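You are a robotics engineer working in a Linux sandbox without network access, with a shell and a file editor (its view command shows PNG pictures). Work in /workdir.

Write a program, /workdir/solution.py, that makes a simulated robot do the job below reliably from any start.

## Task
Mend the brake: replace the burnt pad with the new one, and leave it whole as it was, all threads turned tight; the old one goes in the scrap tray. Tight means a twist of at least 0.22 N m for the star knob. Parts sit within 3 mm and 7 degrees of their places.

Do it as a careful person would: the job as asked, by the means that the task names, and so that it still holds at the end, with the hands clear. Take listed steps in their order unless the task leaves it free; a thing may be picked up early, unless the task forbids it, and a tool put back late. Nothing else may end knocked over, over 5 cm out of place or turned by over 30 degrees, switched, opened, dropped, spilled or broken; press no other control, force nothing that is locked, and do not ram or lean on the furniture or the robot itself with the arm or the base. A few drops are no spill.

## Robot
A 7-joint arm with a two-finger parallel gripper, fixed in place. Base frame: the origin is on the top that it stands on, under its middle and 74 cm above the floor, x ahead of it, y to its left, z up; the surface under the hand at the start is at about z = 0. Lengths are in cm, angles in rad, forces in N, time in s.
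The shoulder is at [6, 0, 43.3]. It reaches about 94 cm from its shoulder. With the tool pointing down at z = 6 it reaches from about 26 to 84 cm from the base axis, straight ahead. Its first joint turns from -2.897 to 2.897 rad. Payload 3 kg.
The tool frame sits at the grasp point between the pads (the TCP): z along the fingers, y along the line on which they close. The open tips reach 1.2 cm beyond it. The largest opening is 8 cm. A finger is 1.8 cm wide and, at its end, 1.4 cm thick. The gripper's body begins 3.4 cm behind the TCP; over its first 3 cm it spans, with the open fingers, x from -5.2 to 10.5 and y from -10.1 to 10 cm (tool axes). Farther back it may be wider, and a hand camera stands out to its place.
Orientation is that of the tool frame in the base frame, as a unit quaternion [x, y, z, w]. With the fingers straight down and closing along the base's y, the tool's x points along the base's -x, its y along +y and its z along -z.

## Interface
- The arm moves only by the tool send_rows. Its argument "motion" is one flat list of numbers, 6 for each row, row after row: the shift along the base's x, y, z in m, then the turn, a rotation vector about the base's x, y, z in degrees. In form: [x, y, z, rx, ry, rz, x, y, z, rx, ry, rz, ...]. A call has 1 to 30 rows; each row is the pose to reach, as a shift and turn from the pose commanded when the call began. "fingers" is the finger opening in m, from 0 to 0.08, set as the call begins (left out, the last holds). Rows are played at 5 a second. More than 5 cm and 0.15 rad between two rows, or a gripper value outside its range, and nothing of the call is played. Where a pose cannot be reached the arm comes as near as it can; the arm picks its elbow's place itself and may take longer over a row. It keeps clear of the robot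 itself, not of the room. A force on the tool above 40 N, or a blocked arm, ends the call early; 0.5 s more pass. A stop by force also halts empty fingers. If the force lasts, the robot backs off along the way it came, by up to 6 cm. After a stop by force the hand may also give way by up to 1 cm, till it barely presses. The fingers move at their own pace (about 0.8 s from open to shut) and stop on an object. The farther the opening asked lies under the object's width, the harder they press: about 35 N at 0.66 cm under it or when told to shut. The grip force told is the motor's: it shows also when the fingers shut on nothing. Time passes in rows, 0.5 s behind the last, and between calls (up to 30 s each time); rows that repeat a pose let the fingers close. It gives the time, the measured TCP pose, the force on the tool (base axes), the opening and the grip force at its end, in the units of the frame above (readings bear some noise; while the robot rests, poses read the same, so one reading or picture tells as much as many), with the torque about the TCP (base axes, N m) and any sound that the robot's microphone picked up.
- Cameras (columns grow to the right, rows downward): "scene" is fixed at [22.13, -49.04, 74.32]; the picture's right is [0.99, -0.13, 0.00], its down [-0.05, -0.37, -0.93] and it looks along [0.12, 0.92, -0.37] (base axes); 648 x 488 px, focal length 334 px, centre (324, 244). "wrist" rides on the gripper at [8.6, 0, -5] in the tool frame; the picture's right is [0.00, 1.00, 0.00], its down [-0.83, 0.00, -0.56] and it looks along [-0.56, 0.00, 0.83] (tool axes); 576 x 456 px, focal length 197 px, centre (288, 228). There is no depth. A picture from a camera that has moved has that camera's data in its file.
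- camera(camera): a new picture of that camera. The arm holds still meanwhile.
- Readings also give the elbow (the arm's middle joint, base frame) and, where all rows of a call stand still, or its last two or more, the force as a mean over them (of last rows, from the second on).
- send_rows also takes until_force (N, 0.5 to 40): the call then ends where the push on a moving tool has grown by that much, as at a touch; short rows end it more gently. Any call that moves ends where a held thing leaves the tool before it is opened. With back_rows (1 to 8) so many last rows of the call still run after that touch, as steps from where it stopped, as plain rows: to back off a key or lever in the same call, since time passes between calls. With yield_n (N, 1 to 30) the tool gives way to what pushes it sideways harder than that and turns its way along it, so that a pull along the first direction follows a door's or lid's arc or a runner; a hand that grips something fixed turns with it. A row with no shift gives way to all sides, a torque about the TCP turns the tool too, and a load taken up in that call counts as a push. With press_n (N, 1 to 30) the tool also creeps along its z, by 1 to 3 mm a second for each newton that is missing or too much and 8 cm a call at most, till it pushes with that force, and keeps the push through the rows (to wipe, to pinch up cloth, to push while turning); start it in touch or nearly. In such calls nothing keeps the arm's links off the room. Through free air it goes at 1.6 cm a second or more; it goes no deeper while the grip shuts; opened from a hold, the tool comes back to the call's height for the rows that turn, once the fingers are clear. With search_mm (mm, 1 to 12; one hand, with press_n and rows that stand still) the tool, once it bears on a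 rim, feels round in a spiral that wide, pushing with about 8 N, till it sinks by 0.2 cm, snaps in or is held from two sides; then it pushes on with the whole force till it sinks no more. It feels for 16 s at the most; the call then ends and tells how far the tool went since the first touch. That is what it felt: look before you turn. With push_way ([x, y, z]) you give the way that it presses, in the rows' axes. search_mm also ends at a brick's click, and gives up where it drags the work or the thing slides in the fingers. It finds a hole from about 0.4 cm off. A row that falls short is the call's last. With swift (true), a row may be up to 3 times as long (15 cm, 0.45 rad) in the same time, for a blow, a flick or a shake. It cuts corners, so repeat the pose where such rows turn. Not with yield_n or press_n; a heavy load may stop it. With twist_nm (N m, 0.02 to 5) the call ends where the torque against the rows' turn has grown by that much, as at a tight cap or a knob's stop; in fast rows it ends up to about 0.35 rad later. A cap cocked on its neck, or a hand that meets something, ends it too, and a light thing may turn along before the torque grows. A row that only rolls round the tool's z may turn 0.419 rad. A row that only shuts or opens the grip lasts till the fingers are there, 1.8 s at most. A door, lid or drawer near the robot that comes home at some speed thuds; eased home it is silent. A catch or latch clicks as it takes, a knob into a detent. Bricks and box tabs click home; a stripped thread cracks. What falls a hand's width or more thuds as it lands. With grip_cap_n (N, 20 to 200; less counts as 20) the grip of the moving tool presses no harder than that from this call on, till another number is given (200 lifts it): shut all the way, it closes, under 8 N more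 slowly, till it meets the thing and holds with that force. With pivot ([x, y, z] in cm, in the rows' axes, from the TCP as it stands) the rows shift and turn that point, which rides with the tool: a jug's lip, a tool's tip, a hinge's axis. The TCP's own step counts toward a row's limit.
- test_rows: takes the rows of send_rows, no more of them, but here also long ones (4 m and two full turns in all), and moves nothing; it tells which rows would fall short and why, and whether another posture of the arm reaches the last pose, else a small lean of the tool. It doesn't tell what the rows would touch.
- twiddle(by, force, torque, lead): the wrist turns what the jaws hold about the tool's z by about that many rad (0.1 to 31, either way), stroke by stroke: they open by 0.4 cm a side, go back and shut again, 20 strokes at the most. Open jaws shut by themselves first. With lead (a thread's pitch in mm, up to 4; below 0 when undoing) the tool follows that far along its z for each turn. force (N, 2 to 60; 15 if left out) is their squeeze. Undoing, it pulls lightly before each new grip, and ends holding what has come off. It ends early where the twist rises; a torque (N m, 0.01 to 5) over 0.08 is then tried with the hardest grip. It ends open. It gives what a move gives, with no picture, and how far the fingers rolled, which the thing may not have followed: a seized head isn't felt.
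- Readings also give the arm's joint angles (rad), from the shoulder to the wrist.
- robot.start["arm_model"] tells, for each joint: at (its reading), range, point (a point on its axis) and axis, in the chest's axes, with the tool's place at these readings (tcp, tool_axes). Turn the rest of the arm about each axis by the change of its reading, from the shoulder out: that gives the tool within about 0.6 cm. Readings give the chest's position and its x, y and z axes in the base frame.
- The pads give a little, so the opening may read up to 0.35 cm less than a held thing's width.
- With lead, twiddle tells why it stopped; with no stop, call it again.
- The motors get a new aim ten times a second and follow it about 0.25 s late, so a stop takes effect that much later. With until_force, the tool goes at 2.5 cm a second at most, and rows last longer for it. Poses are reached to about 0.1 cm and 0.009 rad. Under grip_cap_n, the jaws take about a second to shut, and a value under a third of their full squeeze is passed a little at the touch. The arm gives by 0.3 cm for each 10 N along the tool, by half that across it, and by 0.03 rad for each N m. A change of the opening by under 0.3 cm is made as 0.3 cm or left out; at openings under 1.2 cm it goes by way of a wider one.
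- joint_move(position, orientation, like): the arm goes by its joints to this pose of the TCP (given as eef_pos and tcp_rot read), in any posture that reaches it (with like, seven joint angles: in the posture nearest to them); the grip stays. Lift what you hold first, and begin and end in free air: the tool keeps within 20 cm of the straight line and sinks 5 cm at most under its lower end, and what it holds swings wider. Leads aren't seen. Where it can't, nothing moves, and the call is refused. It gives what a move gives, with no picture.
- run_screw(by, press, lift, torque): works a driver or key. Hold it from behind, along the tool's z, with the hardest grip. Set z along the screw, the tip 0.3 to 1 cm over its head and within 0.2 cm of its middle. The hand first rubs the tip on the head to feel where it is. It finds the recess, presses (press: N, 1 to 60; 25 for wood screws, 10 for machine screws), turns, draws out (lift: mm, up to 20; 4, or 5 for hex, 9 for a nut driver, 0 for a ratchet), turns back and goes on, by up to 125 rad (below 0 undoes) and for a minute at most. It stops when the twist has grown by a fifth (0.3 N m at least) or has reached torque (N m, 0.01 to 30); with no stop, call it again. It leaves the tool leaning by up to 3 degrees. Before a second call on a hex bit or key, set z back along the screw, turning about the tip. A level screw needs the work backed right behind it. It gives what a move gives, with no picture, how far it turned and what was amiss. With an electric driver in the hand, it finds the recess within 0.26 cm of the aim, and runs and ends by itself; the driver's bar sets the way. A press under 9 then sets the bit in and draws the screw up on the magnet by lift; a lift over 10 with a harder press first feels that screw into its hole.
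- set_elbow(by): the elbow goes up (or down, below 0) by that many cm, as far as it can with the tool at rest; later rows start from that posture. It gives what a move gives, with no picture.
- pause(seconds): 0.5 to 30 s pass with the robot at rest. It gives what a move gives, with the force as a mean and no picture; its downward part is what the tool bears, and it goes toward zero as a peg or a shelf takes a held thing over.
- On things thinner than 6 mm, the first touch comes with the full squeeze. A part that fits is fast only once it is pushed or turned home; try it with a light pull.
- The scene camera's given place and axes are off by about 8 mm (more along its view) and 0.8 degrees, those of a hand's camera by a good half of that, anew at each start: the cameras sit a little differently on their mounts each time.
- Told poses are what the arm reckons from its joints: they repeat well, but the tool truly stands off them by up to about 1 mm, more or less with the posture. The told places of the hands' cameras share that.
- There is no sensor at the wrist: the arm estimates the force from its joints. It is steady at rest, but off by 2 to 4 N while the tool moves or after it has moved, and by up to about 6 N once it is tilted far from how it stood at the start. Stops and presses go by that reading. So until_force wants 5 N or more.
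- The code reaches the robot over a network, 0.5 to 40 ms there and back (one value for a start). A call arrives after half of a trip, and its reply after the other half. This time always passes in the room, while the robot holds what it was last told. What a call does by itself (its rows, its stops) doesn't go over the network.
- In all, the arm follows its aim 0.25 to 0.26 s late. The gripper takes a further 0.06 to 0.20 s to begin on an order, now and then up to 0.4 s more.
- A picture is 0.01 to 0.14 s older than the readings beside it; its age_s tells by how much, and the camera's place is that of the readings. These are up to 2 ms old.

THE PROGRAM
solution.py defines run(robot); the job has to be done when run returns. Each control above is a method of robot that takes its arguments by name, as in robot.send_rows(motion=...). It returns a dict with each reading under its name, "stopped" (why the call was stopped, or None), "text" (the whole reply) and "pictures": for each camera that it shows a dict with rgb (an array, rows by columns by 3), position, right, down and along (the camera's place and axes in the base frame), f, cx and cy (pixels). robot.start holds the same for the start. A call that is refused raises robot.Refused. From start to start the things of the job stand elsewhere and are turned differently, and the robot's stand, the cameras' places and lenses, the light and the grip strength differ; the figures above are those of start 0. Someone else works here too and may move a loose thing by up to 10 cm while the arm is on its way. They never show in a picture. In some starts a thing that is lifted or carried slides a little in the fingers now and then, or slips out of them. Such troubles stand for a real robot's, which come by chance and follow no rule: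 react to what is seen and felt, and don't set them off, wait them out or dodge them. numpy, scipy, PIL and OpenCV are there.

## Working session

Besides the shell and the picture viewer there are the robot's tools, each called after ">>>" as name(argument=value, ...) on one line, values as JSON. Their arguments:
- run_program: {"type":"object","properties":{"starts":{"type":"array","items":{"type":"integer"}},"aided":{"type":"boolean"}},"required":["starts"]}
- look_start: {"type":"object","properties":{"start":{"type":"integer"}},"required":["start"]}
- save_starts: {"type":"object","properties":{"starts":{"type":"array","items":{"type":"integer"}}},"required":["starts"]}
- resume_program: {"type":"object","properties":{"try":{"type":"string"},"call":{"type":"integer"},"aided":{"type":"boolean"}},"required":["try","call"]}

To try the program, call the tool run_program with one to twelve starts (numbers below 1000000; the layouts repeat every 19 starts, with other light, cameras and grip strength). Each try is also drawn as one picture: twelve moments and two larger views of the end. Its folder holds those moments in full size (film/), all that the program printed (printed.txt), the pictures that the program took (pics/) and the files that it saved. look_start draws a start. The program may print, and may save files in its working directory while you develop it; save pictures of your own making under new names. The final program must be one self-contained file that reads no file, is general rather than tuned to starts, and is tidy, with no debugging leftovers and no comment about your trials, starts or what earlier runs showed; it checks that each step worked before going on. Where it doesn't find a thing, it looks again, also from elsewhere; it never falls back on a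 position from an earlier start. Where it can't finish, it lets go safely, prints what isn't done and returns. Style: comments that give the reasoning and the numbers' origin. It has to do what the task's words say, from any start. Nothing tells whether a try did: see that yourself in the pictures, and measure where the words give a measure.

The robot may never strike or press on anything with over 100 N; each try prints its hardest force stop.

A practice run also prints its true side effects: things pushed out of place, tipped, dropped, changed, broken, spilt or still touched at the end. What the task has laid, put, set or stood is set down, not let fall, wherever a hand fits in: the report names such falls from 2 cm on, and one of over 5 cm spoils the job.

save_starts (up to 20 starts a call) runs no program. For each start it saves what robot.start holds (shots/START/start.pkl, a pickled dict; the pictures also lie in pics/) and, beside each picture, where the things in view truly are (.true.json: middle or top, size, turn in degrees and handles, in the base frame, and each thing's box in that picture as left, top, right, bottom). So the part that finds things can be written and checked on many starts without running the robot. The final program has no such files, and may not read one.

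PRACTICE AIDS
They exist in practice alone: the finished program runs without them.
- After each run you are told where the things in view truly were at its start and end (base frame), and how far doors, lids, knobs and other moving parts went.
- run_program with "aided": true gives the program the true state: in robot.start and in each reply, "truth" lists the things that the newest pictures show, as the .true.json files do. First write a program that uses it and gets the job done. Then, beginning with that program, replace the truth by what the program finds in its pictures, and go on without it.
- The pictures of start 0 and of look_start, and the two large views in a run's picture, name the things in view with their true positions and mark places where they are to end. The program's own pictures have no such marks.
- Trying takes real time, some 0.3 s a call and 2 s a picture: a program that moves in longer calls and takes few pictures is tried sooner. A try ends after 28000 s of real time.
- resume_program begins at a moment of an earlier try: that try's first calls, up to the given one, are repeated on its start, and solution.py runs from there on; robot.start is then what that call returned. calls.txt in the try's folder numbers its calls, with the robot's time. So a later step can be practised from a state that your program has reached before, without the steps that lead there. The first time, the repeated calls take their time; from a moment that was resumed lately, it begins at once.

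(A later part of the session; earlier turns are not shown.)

```bash
cd /workdir; wc -l dev/src/*; cat dev/src/1_shapes.py dev/src/2_vision.py
```

```text
  135 dev/src/1_shapes.py
  323 dev/src/2_vision.py
  193 dev/src/3_arm.py
  142 dev/src/4_bench.py
  811 dev/src/5_job.py
 1604 total
"""Mend the reel brake: swap the burnt pad for the new one and build the stack up again.

From the top the spindle carries the star knob, the spring, the thrust ring, the hub and the
pad. The first four are taken off and stood on the bench, the burnt pad goes to the scrap tray,
the new pad goes on, and the four return in reverse order; the knob is screwed down to a torque.

Everything is found with the wrist camera, by fitting the outlines of known shapes. Every loose
thing is looked at just before it is taken, and again in the hand before it is put anywhere.

Lengths are in cm, angles in rad, forces in N. A pose is a 4 x 4 matrix in the base frame.
"""
from dataclasses import dataclass, replace

import cv2
import numpy as np
from scipy.optimize import least_squares
from scipy.spatial import cKDTree
from scipy.spatial.transform import Rotation

DEG = np.pi / 180
UP = np.array([0.0, 0.0, 1.0])


class Trouble(Exception):
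    """A step did not work out; it may be tried again after a fresh look."""


# ---------------------------------------------------------------------------------------------
# Geometry
# ---------------------------------------------------------------------------------------------

def turn(vector):
    return Rotation.from_rotvec(vector).as_matrix()


def frame(position, rotation):
    pose = np.eye(4)
    pose[:3, :3], pose[:3, 3] = rotation, position
    return pose


def upright(xy, z, yaw):
    return frame([xy[0], xy[1], z], turn(yaw * UP))


def apply(pose, points):
    return np.asarray(points) @ pose[:3, :3].T + pose[:3, 3]


def heading(yaw):
    return np.array([np.cos(yaw), np.sin(yaw), 0.0])


def wrap(angle, period=2 * np.pi):
    return (angle + period / 2) % period - period / 2


def yaw_of(pose):
    return np.arctan2(pose[1, 0], pose[0, 0])


def tilt_of(pose):
    return np.arccos(np.clip(pose[2, 2], -1, 1))


def gap(a, b):
    """Level distance between two points."""
    return float(np.hypot(a[0] - b[0], a[1] - b[1]))


# ---------------------------------------------------------------------------------------------
# The things. Their sizes were measured in close pictures and between the jaws.
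# ---------------------------------------------------------------------------------------------

def circle(radius, count=48):
    angle = np.arange(count) * 2 * np.pi / count
    return radius * np.c_[np.cos(angle), np.sin(angle)]


def rectangle(length, width, corner, count=30):
    """Outline of a rectangle whose corners are cut off by `corner`."""
    sides = []
    for k, (out, along) in enumerate([(length, width), (width, length)] * 2):
        side = np.c_[np.full(count, out / 2), np.linspace(-1, 1, count) * (along / 2 - corner)]
        sides.append(side @ turn(k * 90 * DEG * UP)[:2, :2].T)
    return np.vstack(sides)


def star():
    """The knob: six lobes of radius 2.4, two of them on its y axis, between V notches."""
    angle = np.arange(90) * 4 * DEG
    radius = np.minimum(2.4, 1.8 + 0.6 * abs(wrap(angle, 60 * DEG)) / (14 * DEG))
    return radius[:, None] * circle(1, 90)


@dataclass(eq=False)
class Shape:
    """A pile of flat slabs about the z axis, with the origin in the middle of the underside."""
    name: str
    colour: str
    slabs: list                 # (outline, lowest z, highest z)
    hole: np.ndarray = None     # outline of the hole that runs through all slabs
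    period: float = 0.0         # the turn about z after which it looks the same; 0 if round
    rests: tuple = (0.0,)       # tilts of its axis at which it can lie on the bench
    seat: float = 0.0           # height of its underside in the finished brake
    width: float = 0.0          # its width between the jaws
    grip: float = 0.0           # height of the lowest finger corner over its underside

    def __post_init__(self):
        self.points = np.vstack([np.c_[outline, np.full(len(outline), z)]
                                 for outline, low, high in self.slabs for z in (low, high)])
        self.height = self.points[:, 2].max()
        self.radius = np.hypot(*self.points[:, :2].T).max()
        self.middle = self.height / 2 * UP


SQUARE_HOLE = rectangle(1.9, 1.9, 0.1, 8)
KNOB = Shape("star knob", "red", [(circle(1.1, 24), 0, 1.0), (star(), 1.0, 2.5)], circle(0.55, 16),
             60 * DEG, (0, 40 * DEG, 90 * DEG, 180 * DEG), seat=11.4, width=4.8, grip=0.8)
SPRING = Shape("spring", "coil", [(circle(1.0), 0, 3.2), (circle(1.16), 0.2, 3.0)],
               rests=(0, 90 * DEG), seat=8.2, width=2.4, grip=0.6)
RING = Shape("thrust ring", "yellow", [(circle(1.6), 0, 0.9)], circle(0.66, 24),
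             seat=7.3, width=3.2, grip=0.12)
HUB = Shape("hub", "grey", [(circle(2.9), 0, 0.8), (circle(1.87), 0.8, 3.4)], circle(0.68, 24),
            rests=(0, 111 * DEG, 180 * DEG), seat=3.9, width=3.8, grip=1.1)
NEW_PAD = Shape("new pad", "tan", [(circle(2.9), 0, 0.9)], SQUARE_HOLE, 90 * DEG,
                seat=3.0, width=5.8, grip=0.12)
OLD_PAD = replace(NEW_PAD, name="burnt pad", colour="black", slabs=[(circle(2.85), 0, 0.8)],
                  hole=None, period=0.0)    # its hole is as dark as the rest
PLATE = Shape("brake", "green", [(rectangle(14, 9, 0.4), 0, 1.0)], period=180 * DEG)
TRAY = Shape("scrap tray", "red", [(rectangle(14, 11, 1.2), 0, 3.0)], period=180 * DEG)

TRAY_FLOOR, TRAY_WALL = 0.3, 0.6
BOSS_RADIUS, SPINDLE_RADIUS, SPINDLE_TOP = 2.45, 0.6, 12.7


# ---------------------------------------------------------------------------------------------
# Seeing
# ---------------------------------------------------------------------------------------------

def finger_blocks(opening):
    """The corners, in the tool frame, of each finger's tip and of its shank, which slants outward."""
    tip = [(0.0, 1.2), (1.5, 1.2), (1.6, -0.9), (0.0, -0.9)]
    shank = [(0.3, -0.8), (1.6, -0.2), (2.9, -2.4), (2.9, -3.6), (0.9, -3.6)]
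    return [np.array([[x, side * (opening / 2 + y), z] for x in (-0.9, 0.9) for y, z in profile])
            for side in (-1, 1) for profile in (tip, shank)]


def disc(radius):
    return cv2.getStructuringElement(cv2.MORPH_ELLIPSE, (2 * radius + 1, 2 * radius + 1))


def sample(image, uv):
    """The image at fractional pixel positions; zero outside it."""
    flat = np.clip(np.nan_to_num(uv), -1e4, 1e4).reshape(len(uv), -1, 2).astype(np.float32)
    values = cv2.remap(image.astype(np.float32), flat, None, cv2.INTER_LINEAR)
    return values.reshape(uv.shape[:-1] + image.shape[2:])


def camera_pose(picture):
    axes = np.column_stack([picture[key] for key in ("right", "down", "along")])
    return frame(picture["position"], Rotation.from_matrix(axes).as_matrix())


class View:
    """One wrist picture, sorted into colours, with the camera's place."""

    def __init__(self, picture, hand, opening, mount_error):
        self.rgb = np.asarray(picture["rgb"], np.float32)
        self.focal, self.centre = picture["f"], np.array([picture["cx"], picture["cy"]])
        self.told = camera_pose(picture)
        self.correct(mount_error)
        self.clear = self._beside_hand(hand, opening)
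        self.colours = self._sort_colours()

    def correct(self, error):
        self.pose = self.told @ frame(error[:3], turn(error[3:]))
        self.eye = self.pose[:3, 3]

    def project(self, points):
        local = (np.asarray(points) - self.eye) @ self.pose[:3, :3]
        return local[..., :2] / np.maximum(local[..., 2:], 0.1) * self.focal + self.centre

    def ground(self, uv, z):
        """Where the rays through these pixels meet the level z."""
        flat = (np.asarray(uv, float) - self.centre) / self.focal
        rays = np.concatenate([flat, np.ones_like(flat[..., :1])], -1) @ self.pose[:3, :3].T
        return self.eye + rays * (z - self.eye[2]) / np.minimum(rays[..., 2:], -0.01)

    def _beside_hand(self, hand, opening):
        covered = np.zeros(self.rgb.shape[:2], np.uint8)
        covered[int(self.project(apply(hand, [2.1, 0, -3.4]))[1]) - 4:] = 1     # the hand's body
        for block in finger_blocks(opening):
            cv2.fillConvexPoly(covered, cv2.convexHull(np.int32(self.project(apply(hand, block)))), 1)
        return cv2.dilate(covered, disc(3)) == 0

    def _sort_colours(self):
        """Masks by log colour ratios, which stay the same in the arm's deep shadow.

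        The bench fills most of every picture, so its blue sets the white balance. The values
        (red, blue) are then: bench (-0.32, 0.22), plate (-0.16, -0.13), knob and tray (1.1, -0.1),
        new pad (0.3, -0.5), brass and spring (0.3, -1.3), hub and burnt pad (0, 0).
        """
        smooth = cv2.GaussianBlur(self.rgb, (0, 0), 0.6) + 2
        light = smooth.max(2)
        red, blue = (np.log(smooth[..., k] / smooth[..., 1]) for k in (0, 2))
        bench = (blue - red > 0.3) & (light > 50)
        if bench.mean() > 0.1:
            red -= np.clip(np.median(red[bench]) + 0.32, -0.1, 0.1)
            blue -= np.clip(np.median(blue[bench]) - 0.22, -0.07, 0.07)
        self.warmth = red - blue
        lit = light > 14
        bench = (self.warmth < -0.27) & (blue > 0.05)
        green = (red < -0.05) & (red + blue < -0.14) & (blue <= 0.05)
        crimson = (red > 0.27) & (blue > -0.55 * red)      # gloss pales the knob's top to pink
        golden = (red > 0.03) & ~crimson & lit      # highlights pale it, dark shadows look brown
        grey = ~bench & ~green & (self.warmth < 0.3)
        masks = {"blue": bench & lit, "green": green & lit, "red": crimson & lit,
                 "tan": golden & (blue < np.where(light > 60, -0.18, -0.45)),
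                 "yellow": golden & (blue < np.where(light > 90, -0.3, -0.7)),
                 "grey": grey & (light > 22), "black": ~bench & ~green & (self.warmth < 0.85),
                 "lit": lit}
        # The spring's bore and the gaps between its turns are black.
        enclosed = cv2.morphologyEx(np.uint8(masks["yellow"]), cv2.MORPH_CLOSE, disc(20)) > 0
        masks["coil"] = masks["yellow"] | enclosed & ((light < 25) | ~bench & ~green)
        return {name: mask & self.clear for name, mask in masks.items()}

    def silhouette(self, shape, pose):
        def prism(outline, low, high):
            return [np.int32(np.clip(self.project(apply(pose, np.c_[outline, np.full(len(outline), z)])),
                                     -4000, 4000) * 16) for z in (low, high)]

        mask = np.zeros(self.clear.shape, np.uint8)
        for slab in shape.slabs:
            low, high = prism(*slab)
            for face in [low, high, *np.stack([low, high, np.roll(high, 1, 0), np.roll(low, 1, 0)], 1)]:
                cv2.fillPoly(mask, [face], 1, shift=4)
        if shape.hole is not None:
            ends = [cv2.fillPoly(np.zeros_like(mask), [end], 1, shift=4)
                    for end in prism(shape.hole, 0, shape.height)]
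            mask &= 1 - (ends[0] & ends[1])
        return mask

    def shows(self, shape, pose):
        """The share of the shape's silhouette that has its colour; None where it is out of sight."""
        whole = cv2.erode(self.silhouette(shape, pose), disc(1)) > 0
        seen = whole & self.clear
        corners = self.project(apply(pose, shape.points))
        if sample(self.clear, corners).mean() < 0.5 or seen.sum() < max(20, 0.5 * whole.sum()):
            return None
        return self.colours[shape.colour][seen].mean()

    def _outline(self, shape, pose):
        """Points of the shape that lie on its silhouette, and their outward normals in the picture."""
        eye = apply(np.linalg.inv(pose), self.eye)
        walls = list(shape.slabs)
        if shape.hole is not None:
            walls.append((shape.hole[::-1], 0, shape.height))
        points, tangents = [], []
        for outline, low, high in walls:
            along = np.roll(outline, -1, 0) - np.roll(outline, 1, 0)
            faces_eye = ((eye[:2] - outline) * along[:, ::-1]) @ [1, -1] > 0
            for z, cap_faces_eye in ((low, eye[2] < low), (high, eye[2] > high)):
                rim = faces_eye != cap_faces_eye
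                points += [[x, y, z] for x, y in outline[rim]]
                tangents += [[x, y, 0] for x, y in along[rim]]
            for x, y in outline[faces_eye != np.roll(faces_eye, 1)]:
                heights = np.arange(low + 0.2, high - 0.1, 0.2)
                points += [[x, y, z] for z in heights]
                tangents += [UP] * len(heights)
        points, tangents = np.array(points), np.array(tangents)
        uv = self.project(apply(pose, points))
        normals = (self.project(apply(pose, points + 0.01 * tangents)) - uv)[:, ::-1] * [1, -1]
        normals /= np.linalg.norm(normals, axis=1, keepdims=True) + 1e-9
        mask = self.silhouette(shape, pose)
        side = sample(mask, uv - 2 * normals) - sample(mask, uv + 2 * normals)
        keep = (abs(side) > 0.6) & (sample(self.clear, uv) > 0.99)
        return points[keep], (normals * np.sign(side)[:, None])[keep]

    def _edges(self, colour, uv, normals, reach):
        """Along each normal: how far off the colour ends, and whether it ends there at all."""
        steps = np.arange(-reach - 3, reach + 3.1, 0.5)
        lines = uv[:, None] + normals[:, None] * steps[:, None]
        total = np.cumsum(sample(self.colours[colour], lines), 1)
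        drop = (2 * total[:, 6:-6] - total[:, :-12] - total[:, 12:]) / 6
        offsets = steps[6:-6] + 0.25
        best = np.argmax(drop - 0.2 * abs(offsets) / reach, 1)
        found = drop[np.arange(len(uv)), best] > 0.5
        # Blur moves a colour border toward its darker side; the steepest change marks the edge.
        fine = offsets[best, None] + np.arange(-2, 2.1, 0.5)
        profile = sample(self.rgb, uv[:, None] + normals[:, None] * fine[..., None])
        change = np.linalg.norm(profile[:, 2:] - profile[:, :-2], axis=2) ** 4 + 1e-6
        offset = (change * fine[:, 1:-1]).sum(1) / change.sum(1)
        return offset, found & (sample(self.clear, uv + normals * (offset[:, None] + 1.5)) > 0.99)

    def match(self, shape, pose, reach):
        """Pair the shape's outline with edges at most `reach` pixels away.

        Returns which points found one, and a function that gives their misses for any pose.
        """
        points, normals = self._outline(shape, pose)
        if len(points) < 12:
            return np.zeros(12, bool), lambda trial: np.zeros(12)
        uv = self.project(apply(pose, points))
        offset, found = self._edges(shape.colour, uv, normals, reach)
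        return found, lambda trial: ((self.project(apply(trial, points)) - uv) * normals).sum(1) - offset

    def blobs(self, shape):
        """Patches of the shape's colour and about its size, with bench, plate or tray round them."""
        ground = self.colours["blue"] | self.colours["green"] | self.colours["red"]
        mask = cv2.morphologyEx(np.uint8(self.colours[shape.colour]), cv2.MORPH_OPEN, disc(1))
        count, labels, stats, centres = cv2.connectedComponentsWithStats(
            cv2.morphologyEx(mask, cv2.MORPH_CLOSE, disc(2)))
        for k in range(1, count):
            ray = self.ground(centres[k], shape.height / 2) - self.eye
            depth = ray @ self.pose[:3, 2]
            area = stats[k, cv2.CC_STAT_AREA] * (depth / self.focal) ** 3 * self.focal / -ray[2]
            if stats[k, cv2.CC_STAT_AREA] < 25 or not 0.5 < area / shape.radius ** 2 < 14:
                continue
            blob = np.uint8(labels == k)
            around = (cv2.dilate(blob, disc(8)) > cv2.dilate(blob, disc(3))) & self.colours["lit"]
            if around.any() and ground[around].mean() > 0.4:
                yield blob, centres[k]

    def overlap(self, shape, pose, blob):
        mask = self.silhouette(shape, pose) & self.clear
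        return (mask & blob).sum() / max(1, (mask | blob).sum())

    def spin(self, shape, pose):
        """A flat-lying part turned about its own axis so that the square hole or the lobes match best."""
        if np.sin(tilt_of(pose)) > 0.3:
            return pose
        vote = np.where(self.colours[shape.colour], 1, -1) * self.clear
        turned = [pose @ upright((0, 0), 0, yaw)
                  for yaw in np.linspace(-shape.period / 2, shape.period / 2, 12, endpoint=False)]
        return max(turned, key=lambda trial: (self.silhouette(shape, trial) * vote).sum())

    def find(self, shape, floor=lambda point: 0.0):
        """Every place where the shape seems to rest, as (quality, pose), the best first."""
        finds = []
        for blob, centre in self.blobs(shape):
            for tilt in shape.rests:
                guesses = []
                for yaw in np.arange(0, 2 * np.pi if np.sin(tilt) > 0.01 else 0.1, 20 * DEG):
                    rotation = turn(yaw * UP) @ turn([0, tilt, 0])
                    lift = floor(self.ground(centre, 1.0)) - (shape.points @ rotation[2]).min()
                    middle = rotation @ shape.points.mean(0)
                    guesses.append(frame(self.ground(centre, lift + middle[2]) - middle, rotation))
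                pose = max(guesses, key=lambda guess: self.overlap(shape, guess, blob))
                pose, support = fit([self], shape, pose, RESTING)
                if shape.period:
                    pose, support = fit([self], shape, self.spin(shape, pose), RESTING, reaches=(4, 3, 2))
                finds.append((support * self.overlap(shape, pose, blob), pose))
        return sorted(finds, key=lambda find: -find[0])

    def scan(self, shape):
        """The best place for the plate or the tray, as (quality, pose).

        These are often partly hidden, and the leaflet shows drawings of the brake. So the test is
        a template: the thing's colour inside its outline, and bare bench all round it.
        """
        x, y = np.meshgrid(*[np.arange(-70, 70, 0.5) + self.eye[k] for k in (0, 1)])
        uv = self.project(np.dstack([x, y, np.full_like(x, shape.height)]))
        own, bench = sample(self.colours[shape.colour], uv), sample(self.colours["blue"], uv)
        near = np.dstack(np.meshgrid(*[np.arange(-12, 12.1, 0.5)] * 2))
        best = (0.0, np.eye(4))
        for yaw in np.arange(0, np.pi, 10 * DEG):
            out = (abs(near @ turn(yaw * UP)[:2, :2]) - shape.points[:, :2].max(0)).max(2)
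            inside, around = np.float32(out < 0), np.float32((out > 0.7) & (out < 2.5))
            match = cv2.filter2D(own, -1, inside / inside.sum()) * cv2.filter2D(bench, -1, around / around.sum())
            k = np.unravel_index(match.argmax(), match.shape)
            if match[k] > best[0]:
                best = (match[k], upright((x[k], y[k]), 0, yaw))
        pose, support = fit([self], shape, best[1], RESTING)
        return best[0] * support, pose

    def specks(self):
        """The middles of the small paint specks on the bench, in pixels."""
        usual = cv2.medianBlur(np.uint8(np.clip(self.warmth * 100 + 128, 0, 255)), 15)
        excess = cv2.GaussianBlur(self.warmth, (0, 0), 0.8) - (usual - 128.0) / 100
        bench = cv2.erode(cv2.medianBlur(np.uint8(self.colours["blue"]), 15), disc(7))
        count, labels, stats, _ = cv2.connectedComponentsWithStats(np.uint8(excess > 0.13) & bench)
        rows, columns = np.indices(labels.shape)
        weight, u, v = (np.bincount(labels.ravel(), ((excess - 0.11) * factor).ravel(), count)[1:]
                        for factor in (1, columns, rows))
        size = stats[1:, cv2.CC_STAT_AREA]
        return (np.c_[u, v] / weight[:, None])[(size > 2) & (size < 120)]


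# How far a guess may be off: shifts along and turns about the level axes ahead, left and up.
RESTING = np.array([2.0, 2.0, 0.0, 0.0, 0.0, 0.5])
LEANING = np.array([2.0, 2.0, 1.0, 0.3, 0.3, 0.5])
IN_HAND = np.array([0.4, 0.2, 0.3, 0.0, 0.08, 0.1])
ON_SPINDLE = np.array([0.1, 0.1, 0.5, 0.0, 0.0, 0.5])


def fit(views, shape, guess, freedom, yaw=0.0, reaches=(10, 5, 3, 2)):
    """Move the guessed pose till the shape's outline lies on the edges in all the views.

    Returns the pose and the share of the outline that found its edge. `yaw` is what "ahead" means
    for `freedom`; `reaches` are the search ranges of the rounds, in pixels.
    """
    axes, middle = turn(yaw * UP), apply(guess, shape.middle)
    if not shape.period and np.sin(tilt_of(guess)) < 0.2:
        freedom = freedom * [1, 1, 1, 1, 1, 0]

    def moved(change):
        shift, rotation = axes @ (change * freedom)[:3], turn(axes @ (change * freedom)[3:])
        return frame(middle + shift - rotation @ middle, rotation) @ guess

    def misses(change):
        return np.concatenate([miss(moved(change)) for _, miss in matches])

    change = np.zeros(6)
    for reach in reaches:
        matches = [view.match(shape, moved(change), reach) for view in views]
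        found = np.concatenate([found for found, _ in matches])
        slopes = np.column_stack([(misses(change + 0.01 * k) - misses(change)) / 0.01 for k in np.eye(6)])
        for _ in range(4):
            errors = misses(change)
            # Neighbouring points err alike, so each counts as if it were 2 pixels uncertain.
            weighted = slopes.T * found / (1 + (errors / (0.35 * reach)) ** 2) / 2 ** 2
            change = change - np.linalg.solve(weighted @ slopes + np.eye(6), weighted @ errors + change)
    return moved(change), float(np.mean(found & (abs(misses(change)) < 1.5)))


def calibrate(views):
    """How the camera sits off its told place: the error that makes all views agree on the specks.

    Returns the error (shift and turn in the camera's axes) and the number of specks that agree.
    """
    specks = [view.specks() for view in views]
    owner = np.concatenate([np.full(len(s), k) for k, s in enumerate(specks)])
    expected = np.array([0.5] * 3 + [0.01] * 3)     # about 5 mm and half a degree, as specified

    def on_bench(error):
        for view in views:
            view.correct(error)
        return np.vstack([view.ground(s, 0.0) for view, s in zip(views, specks)])

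    def misses(error):
        points = on_bench(error)
        return ((points[a] - points[b])[:, :2] / pixel[:, None]).ravel()

    error, agreeing = np.zeros(6), 0
    for radius in (2.0, 1.5, 1.0, 0.7, 0.5, 0.3, 0.3):
        points = on_bench(error)
        distance = np.linalg.norm(points - np.array([view.eye for view in views])[owner], axis=1)
        a, b = cKDTree(points).query_pairs(radius, output_type="ndarray").T
        useful = (owner[a] != owner[b]) & (np.maximum(distance[a], distance[b]) < 65)
        a, b = a[useful], b[useful]
        pixel = np.hypot(distance[a], distance[b]) / views[0].focal
        error = least_squares(lambda e: np.r_[misses(e), 0.3 * e / expected], error, x_scale=expected,
                              loss="cauchy", f_scale=1.5 * radius).x
        agreeing = int(np.sum(np.hypot(*misses(error).reshape(-1, 2).T) < 0.6))
    on_bench(error)
    return error, agreeing
```

```bash
cd /workdir; cat dev/src/3_arm.py dev/src/4_bench.py
```

```text
# ---------------------------------------------------------------------------------------------
# Moving. A stance is (x, y, z, yaw, pitch): the jaws always close along a level line. With a
# pitch the hand leans toward heading(yaw), which brings its camera over the grasp point.
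# ---------------------------------------------------------------------------------------------

SHOULDER = np.array([6.0, 0.0])
MID_TWIST = 45 * DEG    # the yaw, from the arm's bearing, that centres the last joint


def hand_poses(stances):
    flat = np.reshape(stances, (-1, 5))
    poses = np.tile(np.eye(4), (len(flat), 1, 1))
    poses[:, :3, :3] = Rotation.from_euler("ZY", flat[:, 3:]).as_matrix() * [-1, 1, -1]
    poses[:, :3, 3] = flat[:, :3]
    return poses.reshape(np.shape(stances)[:-1] + (4, 4))


def raised(stance, by):
    return stance + np.array([0, 0, by, 0, 0])


def at_height(stance, z):
    return raised(stance, z - stance[2])


def bearing(point):
    return np.arctan2(point[..., 1] - SHOULDER[1], point[..., 0] - SHOULDER[0])


def twist(stance):
    return MID_TWIST + wrap(stance[..., 3] - bearing(stance) - MID_TWIST)


def between(start, end, step=3.0, eased=True, bulge=0.0):
    """Rows from one stance to another: round the shoulder, and never past the last joint's stop.

    `bulge` is how far the middle of the way swings outward.
    """
    a, b = (np.array([bearing(s), gap(s, SHOULDER), s[2], twist(s), s[4]]) for s in (start, end))
    change = b - a
    length = np.linalg.norm([change[0] * max(a[1], b[1]), abs(change[1]) + 3 * abs(bulge), change[2]])
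    rows = max(length / step, np.hypot(change[0] + change[3], change[4]) / 0.12)
    share = np.linspace(0, 1, int(rows * (1.5 if eased else 1)) + 2)[1:]
    share = share ** 2 * (3 - 2 * share) if eased else share
    angle, radius, z, spin, pitch = (a + np.outer(share, change)).T
    radius += bulge * np.sin(np.pi * share)
    return np.c_[SHOULDER + radius[:, None] * np.c_[np.cos(angle), np.sin(angle)], z, angle + spin, pitch]


def way(start, goal, z, bulge, ramps):
    """Rows up to the height z, across, and down to the goal: straight up and down, or by ramps."""
    if not ramps:
        rise, fall = at_height(start, z), at_height(goal, z)
        return np.vstack([between(start, rise), between(rise, fall, bulge=bulge), between(fall, goal)])
    path = between(start, goal, 2.5, bulge=bulge)
    slopes = [end[2] + np.hypot(*(path - end)[:, :2].T) for end in (start, goal)]
    path[:, 2] = np.maximum(path[:, 2], np.minimum(z, np.minimum(*slopes)))
    return path


class Arm:
    """The robot's readings, its moves and its kinematics."""

    GRIP_FORCE = 35     # ten times the weight of the hub, the heaviest part
    TOUCH = 6           # just above what the force estimate drifts by in motion

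    def __init__(self, robot):
        self.robot = robot
        self.read(robot.start)
        self.mount = np.linalg.inv(self.pose) @ camera_pose(robot.start["pictures"]["wrist"])
        self.mount_error = np.zeros(6)
        model = robot.start["arm_model"]
        chest = frame(robot.start["chest position"], np.transpose(robot.start["chest axes"]))
        self.rest, self.limits = np.array(model["at"]), np.array(model["range"])
        self.pivots, self.axes = apply(chest, model["point"]), np.array(model["axis"]) @ chest[:3, :3].T
        self.tool = chest @ frame(model["tcp"], np.transpose(model["tool_axes"]))
        self.limits[3, 0] = 0.47    # the elbow's angle with the arm at full stretch

    def read(self, reply):
        self.pose = frame(reply["eef_pos"], Rotation.from_quat(reply["tcp_rot"]).as_matrix())
        self.opening, self.stopped = reply["gripper_width"], reply["stopped"] or ""
        self.joints = np.array(reply["joint angles"])
        return reply

    @property
    def stance(self):
        yaw = np.arctan2(-self.pose[0, 1], self.pose[1, 1])
        return np.r_[self.pose[:3, 3], yaw, np.arctan2(-self.pose[:3, 2] @ heading(yaw), -self.pose[2, 2])]

    @property
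    def empty(self):
        """The jaws are shut farther than any part allows; the bare spindle is 1.2 cm thick."""
        return self.opening < 1.6

    def look(self):
        picture = self.robot.camera(camera="wrist")["pictures"]["wrist"]
        self.pose = camera_pose(picture) @ np.linalg.inv(self.mount)
        return View(picture, self.pose, self.opening, self.mount_error)

    def _rows(self, path):
        """Rows count from the pose as measured, so tracking errors do not add up."""
        poses = hand_poses(path)
        turns = Rotation.from_matrix(poses[:, :3, :3] @ self.pose[:3, :3].T).as_rotvec() / DEG
        return np.c_[(poses[:, :3, 3] - self.pose[:3, 3]) / 100, turns].ravel().tolist()

    def can_follow(self, path):
        few = path[np.unique(np.linspace(0, len(path) - 1, 30).round().astype(int))]
        return "would fall short" not in self.robot.test_rows(motion=self._rows(few))

    def follow(self, path, **options):
        """Play the rows. True if they ran through, False if the touch asked for ended them."""
        path = np.vstack([path, path[-1]])
        for rows in np.array_split(path, len(path) // 24 + 1):    # each under half a turn
            self.read(self.robot.send_rows(motion=self._rows(rows), **options))
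            if "as much as was asked" in self.stopped:
                return False
            if self.stopped:
                raise Trouble(self.stopped)
            if np.linalg.norm(self.pose[:3, 3] - rows[-1, :3]) > 1.0:
                raise Trouble("the arm fell short of its goal")
        return True

    def go(self, stance, step=3.0):
        self.follow(between(self.stance, stance, step))

    def feel(self, stance, step, force=TOUCH):
        """Move till something is touched; True if the stance was reached untouched.

        The stop takes a quarter second, so `step`, the length of a row, sets how hard it lands.
        """
        return self.follow(between(self.stance, stance, step, eased=False), until_force=force)

    def feel_round(self):
        """Press down lightly and spiral, till the held part drops over what it has caught on."""
        self.read(self.robot.send_rows(motion=[0.0] * 12, press_n=8, search_mm=3, push_way=[0, 0, -1]))
        if self.empty:
            raise Trouble("the part left the jaws")

    def set_jaws(self, opening):
        self.read(self.robot.send_rows(motion=[0.0] * 6 * (3 if opening else 6),
                                       fingers=min(opening, 8.0) / 100, grip_cap_n=self.GRIP_FORCE))

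    def nudge(self, degrees):
        """Turn a little about the vertical, and return the torque about it."""
        rows = [0, 0, 0, 0, 0, degrees / 2, 0, 0, 0, 0, 0, degrees]
        return self.read(self.robot.send_rows(motion=rows))["wrist_torque"][2]

    def twiddle(self, **settings):
        return self.read(self.robot.twiddle(**settings))["fingers rolled"]

    def lift_elbow(self):
        """The third joint is near zero with the elbow on top; the arm does not return there by itself."""
        if abs(self.joints[2]) > 0.25:
            self.read(self.robot.set_elbow(by=20))

    def unwind(self):
        """Twiddling leaves the last joint near a stop and the elbow swung out: bring both back."""
        wound = wrap(twist(self.stance) + self.joints[6]) - self.joints[6] - MID_TWIST
        spins = np.linspace(0, -wound, int(abs(wound) / 0.12) + 2)
        self.follow(self.stance + np.outer(spins, [0, 0, 0, 1, 0]))
        self.lift_elbow()

    def _chain(self, joints):
        """For many postures at once: the tool's poses, and each joint's pivot and axis."""
        turns = turn((self.axes * (joints - self.rest)[..., None]).reshape(-1, 3)).reshape(-1, 7, 3, 3)
        links = np.tile(np.eye(4), (len(joints), 7, 1, 1))
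        links[..., :3, :3] = turns
        links[..., :3, 3] = self.pivots - np.einsum("njab,jb->nja", turns, self.pivots)
        for k in range(1, 7):
            links[:, k] = links[:, k - 1] @ links[:, k]
        pivots = np.einsum("njab,jb->nja", links[..., :3, :3], self.pivots) + links[..., :3, 3]
        return links[:, 6] @ self.tool, pivots, np.einsum("njab,jb->nja", links[..., :3, :3], self.axes)

    def postures(self, stances):
        """Elbow-up joint angles for the stances, their least distance from a stop, and the pivots."""
        goals, low, high = hand_poses(stances), *self.limits.T
        joints = np.tile([0, 0.4, 0, 2.0, 0, 0.8, 0], (len(stances), 1))
        joints[:, 0], joints[:, 6] = bearing(stances), -twist(stances)
        for k in range(36):
            tools, pivots, axes = self._chain(joints)
            # 30 cm of shift weigh as much as a radian of turn.
            turns = Rotation.from_matrix(goals[:, :3, :3] @ tools[:, :3, :3].swapaxes(1, 2))
            error = np.c_[(goals - tools)[:, :3, 3] / 30, turns.as_rotvec()][..., None]
            slopes = np.dstack([np.cross(axes, tools[:, None, :3, 3] - pivots) / 30, axes])
            inverse = slopes @ np.linalg.inv(slopes.swapaxes(1, 2) @ slopes + 1e-3 * np.eye(6))
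            wish = -0.3 * ((2 * joints - low - high) / (high - low)) ** 5 - 0.1 * joints * np.eye(7)[2]
            wish = wish[..., None] * (k < 30)
            change = (wish + inverse @ (error - slopes.swapaxes(1, 2) @ wish))[..., 0]
            joints = np.clip(joints + change / np.maximum(1, abs(change).max(1, keepdims=True) / 0.4), low, high)
        margin = np.minimum(joints - low, high - joints).min(1)
        return joints, np.where(np.linalg.norm(error, axis=(1, 2)) < 0.003, margin, -1.0), pivots


# ---------------------------------------------------------------------------------------------
# What stands where, and how much room the hand has
# ---------------------------------------------------------------------------------------------

BARRED = 1e6    # the cost of a stance that cannot be taken


def skin(x, y, z):
    """Points 1.3 cm apart on the faces of a box."""
    grid = np.stack(np.meshgrid(*[np.linspace(a, b, int((b - a) / 1.3) + 2) for a, b in (x, y, z)]), -1)
    inner = np.zeros(grid.shape[:3], bool)
    inner[1:-1, 1:-1, 1:-1] = True
    return grid[~inner]


HAND_BODY = np.vstack([skin((-2.1, 2.1), (-10.3, 10.3), (-11.0, -3.4)),     # body
                       skin((-5.2, -2.1), (-1.8, 1.8), (-8.5, -4.5)),       # box on its back
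                       skin((7.6, 11.2), (-1.8, 1.8), (-8.8, -4.5)),        # camera
                       skin((2.1, 7.6), (-1.0, 1.0), (-10.5, -7.5)),        # the camera's stalk
                       skin((-4.5, 4.5), (-10.0, 4.5), (-17.0, -11.5))[::3]])   # last link


def finger_points(opening):
    return np.vstack([block * share + np.roll(block, 1, 0) * (1 - share)
                      for block in finger_blocks(opening) for share in (1.0, 0.5)])


def pillar(pose, half_sizes, radius, top):
    """An obstacle that rises from the bench: a rectangle grown by a radius, up to `top`."""
    return [*pose[:2, 3], yaw_of(pose), *half_sizes, radius, top]


def shortfall(have, want):
    return np.maximum(0, 1 - have / want) ** 2


class Bench:
    """The known things as pillars, and a map of the bare bench for everything else."""

    STAND = pillar(upright((-2.5, 4.5), 0, 0), (17.5, 17.5), 0, 10.0)   # the robot's own foot plate
    TALL = 28.0     # what is unknown counts as this high: a little over the leaflet
    SPAN = 130      # the map reaches this far from the base, in cells of 1 cm

    def __init__(self):
        self.plate = self.tray = self.room = None
        self.stack = [OLD_PAD, HUB, RING, SPRING, KNOB]     # on the spindle, from below
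        self.loose = {}                                     # shape -> pose, for the other parts

    def seat(self, shape):
        return self.plate @ upright((0, 0), shape.seat, 0)

    def floor(self, point):
        """The height of what a part lies on at this point."""
        for pose, shape, z in ((self.plate, PLATE, PLATE.height), (self.tray, TRAY, TRAY_FLOOR)):
            if pose is not None and all(abs(apply(np.linalg.inv(pose), point)[:2]) < shape.points[:, :2].max(0)):
                return z
        return 0.0

    def in_tray(self, shape):
        points = apply(np.linalg.inv(self.tray) @ self.loose[shape], shape.points)
        return bool(np.all(abs(points[:, :2]) < TRAY.points[:, :2].max(0)) and points[:, 2].min() < 1.5)

    def pillars(self, skip=None):
        found = [self.STAND]
        if self.plate is not None:
            found.append(pillar(self.plate, (7.0, 4.5), 0, PLATE.height))
            found += [pillar(self.plate @ upright((x, y), 0, 0), (0, 0), 0.6, 1.5)      # its bolts
                      for x in (-5.7, 5.7) for y in (-3.2, 3.2)]
            if skip not in self.stack:
                found.append(pillar(self.plate, (0, 0), BOSS_RADIUS, OLD_PAD.seat))
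                found.append(pillar(self.plate, (0, 0), SPINDLE_RADIUS, SPINDLE_TOP))
                found += [pillar(self.plate, (0, 0), part.radius, part.seat + part.height) for part in self.stack]
        if self.tray is not None:
            half, wall = TRAY.points[:, :2].max(0) - TRAY_WALL / 2, TRAY_WALL / 2
            found += [pillar(self.tray @ upright(side * half * across, 0, 0), half * across[::-1], wall, TRAY.height)
                      for side in (-1, 1) for across in np.eye(2)]
        for shape, pose in self.loose.items():
            if shape is not skip:
                points, middle = apply(pose, shape.points), apply(pose, shape.middle)
                radius = np.hypot(*(points - middle)[:, :2].T).max()
                found.append(pillar(upright(middle, 0, 0), (0, 0), radius, points[:, 2].max()))
        return np.array(found)

    @staticmethod
    def _beside(points, pillar_):
        """Level distance from a pillar's wall; negative inside."""
        x, y, yaw, half_length, half_width, radius, _ = np.float32(pillar_)
        dx, dy, cos, sin = points[..., 0] - x, points[..., 1] - y, np.cos(yaw), np.sin(yaw)
        along, across = abs(dx * cos + dy * sin) - half_length, abs(dy * cos - dx * sin) - half_width
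        return np.hypot(np.maximum(along, 0), np.maximum(across, 0)) - radius

    def map(self, views):
        """Bench is wherever some view shows blue or a known thing stands; the rest is unknown."""
        x, y = np.meshgrid(*[np.arange(-self.SPAN, self.SPAN + 1.0)] * 2)
        cells = np.dstack([x, y, np.zeros_like(x)])
        bare = np.any([sample(cv2.medianBlur(np.uint8(view.colours["blue"]), 5), view.project(cells)) > 0.5
                       for view in views], 0)
        for known in self.pillars():
            bare |= self._beside(cells, known) < 2.5     # with the strip that it hides or shades
        if self.tray is not None:
            bare |= self._beside(cells, pillar(self.tray, TRAY.points[:, :2].max(0), 0, 0)) <= 0
        bare = cv2.morphologyEx(np.uint8(bare), cv2.MORPH_CLOSE, disc(3))
        self.room = (cv2.distanceTransform(bare, cv2.DIST_L2, 5)
                     - cv2.distanceTransform(1 - bare, cv2.DIST_L2, 5))

    def block(self, point):
        """Something unknown stands at this point."""
        x, y = np.meshgrid(*[np.arange(-self.SPAN, self.SPAN + 1.0)] * 2)
        self.room = np.minimum(self.room, np.hypot(x - point[0], y - point[1]) + 2)

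    def room_at(self, points):
        """Level distance to the bench's edge or the nearest unknown thing; negative beyond it."""
        cell = np.clip(np.round(np.asarray(points)[..., :2]).astype(int) + self.SPAN, 0, 2 * self.SPAN)
        return self.room[cell[..., 1], cell[..., 0]]

    def crowding(self, spots, radius):
        """The cost of standing a part at these spots: it wants room for the hand all round."""
        return (sum(shortfall(self._beside(spots, p) - radius, 9.0) for p in self.pillars())
                + 4 * shortfall(self.room_at(spots), 22.0))

    def risk(self, points, skip=None, thickness=0.0):
        """The cost of each set of points (first axis) coming near things.

        Known things are placed to 2 mm or so and bar a stance that comes closer. The unknown only
        costs, though dearly: much of it is the empty space beyond the bench's edge.
        """
        cost = np.zeros(len(points))
        low, high = points.min((0, 1)), points.max((0, 1))
        for known in self.pillars(skip):
            reach = np.hypot(*known[3:5]) + known[5] + thickness + 2
            if any(known[:2] < low[:2] - reach) or any(known[:2] > high[:2] + reach):
                continue
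            distance = np.hypot(np.maximum(self._beside(points, known), 0),
                                np.maximum(points[..., 2] - known[6], 0)).min(1) - thickness
            cost += 2 * shortfall(distance, 2.0) + BARRED * (distance < 0.12)
        if self.room is not None:
            room, above = self.room_at(points), points[..., 2] - self.TALL
            distance = np.where((room > 0) & (above > 0), np.hypot(room, above), np.maximum(room, above))
            cost += 4 * shortfall(distance.min(1) - thickness, 5.0)
        return cost
```

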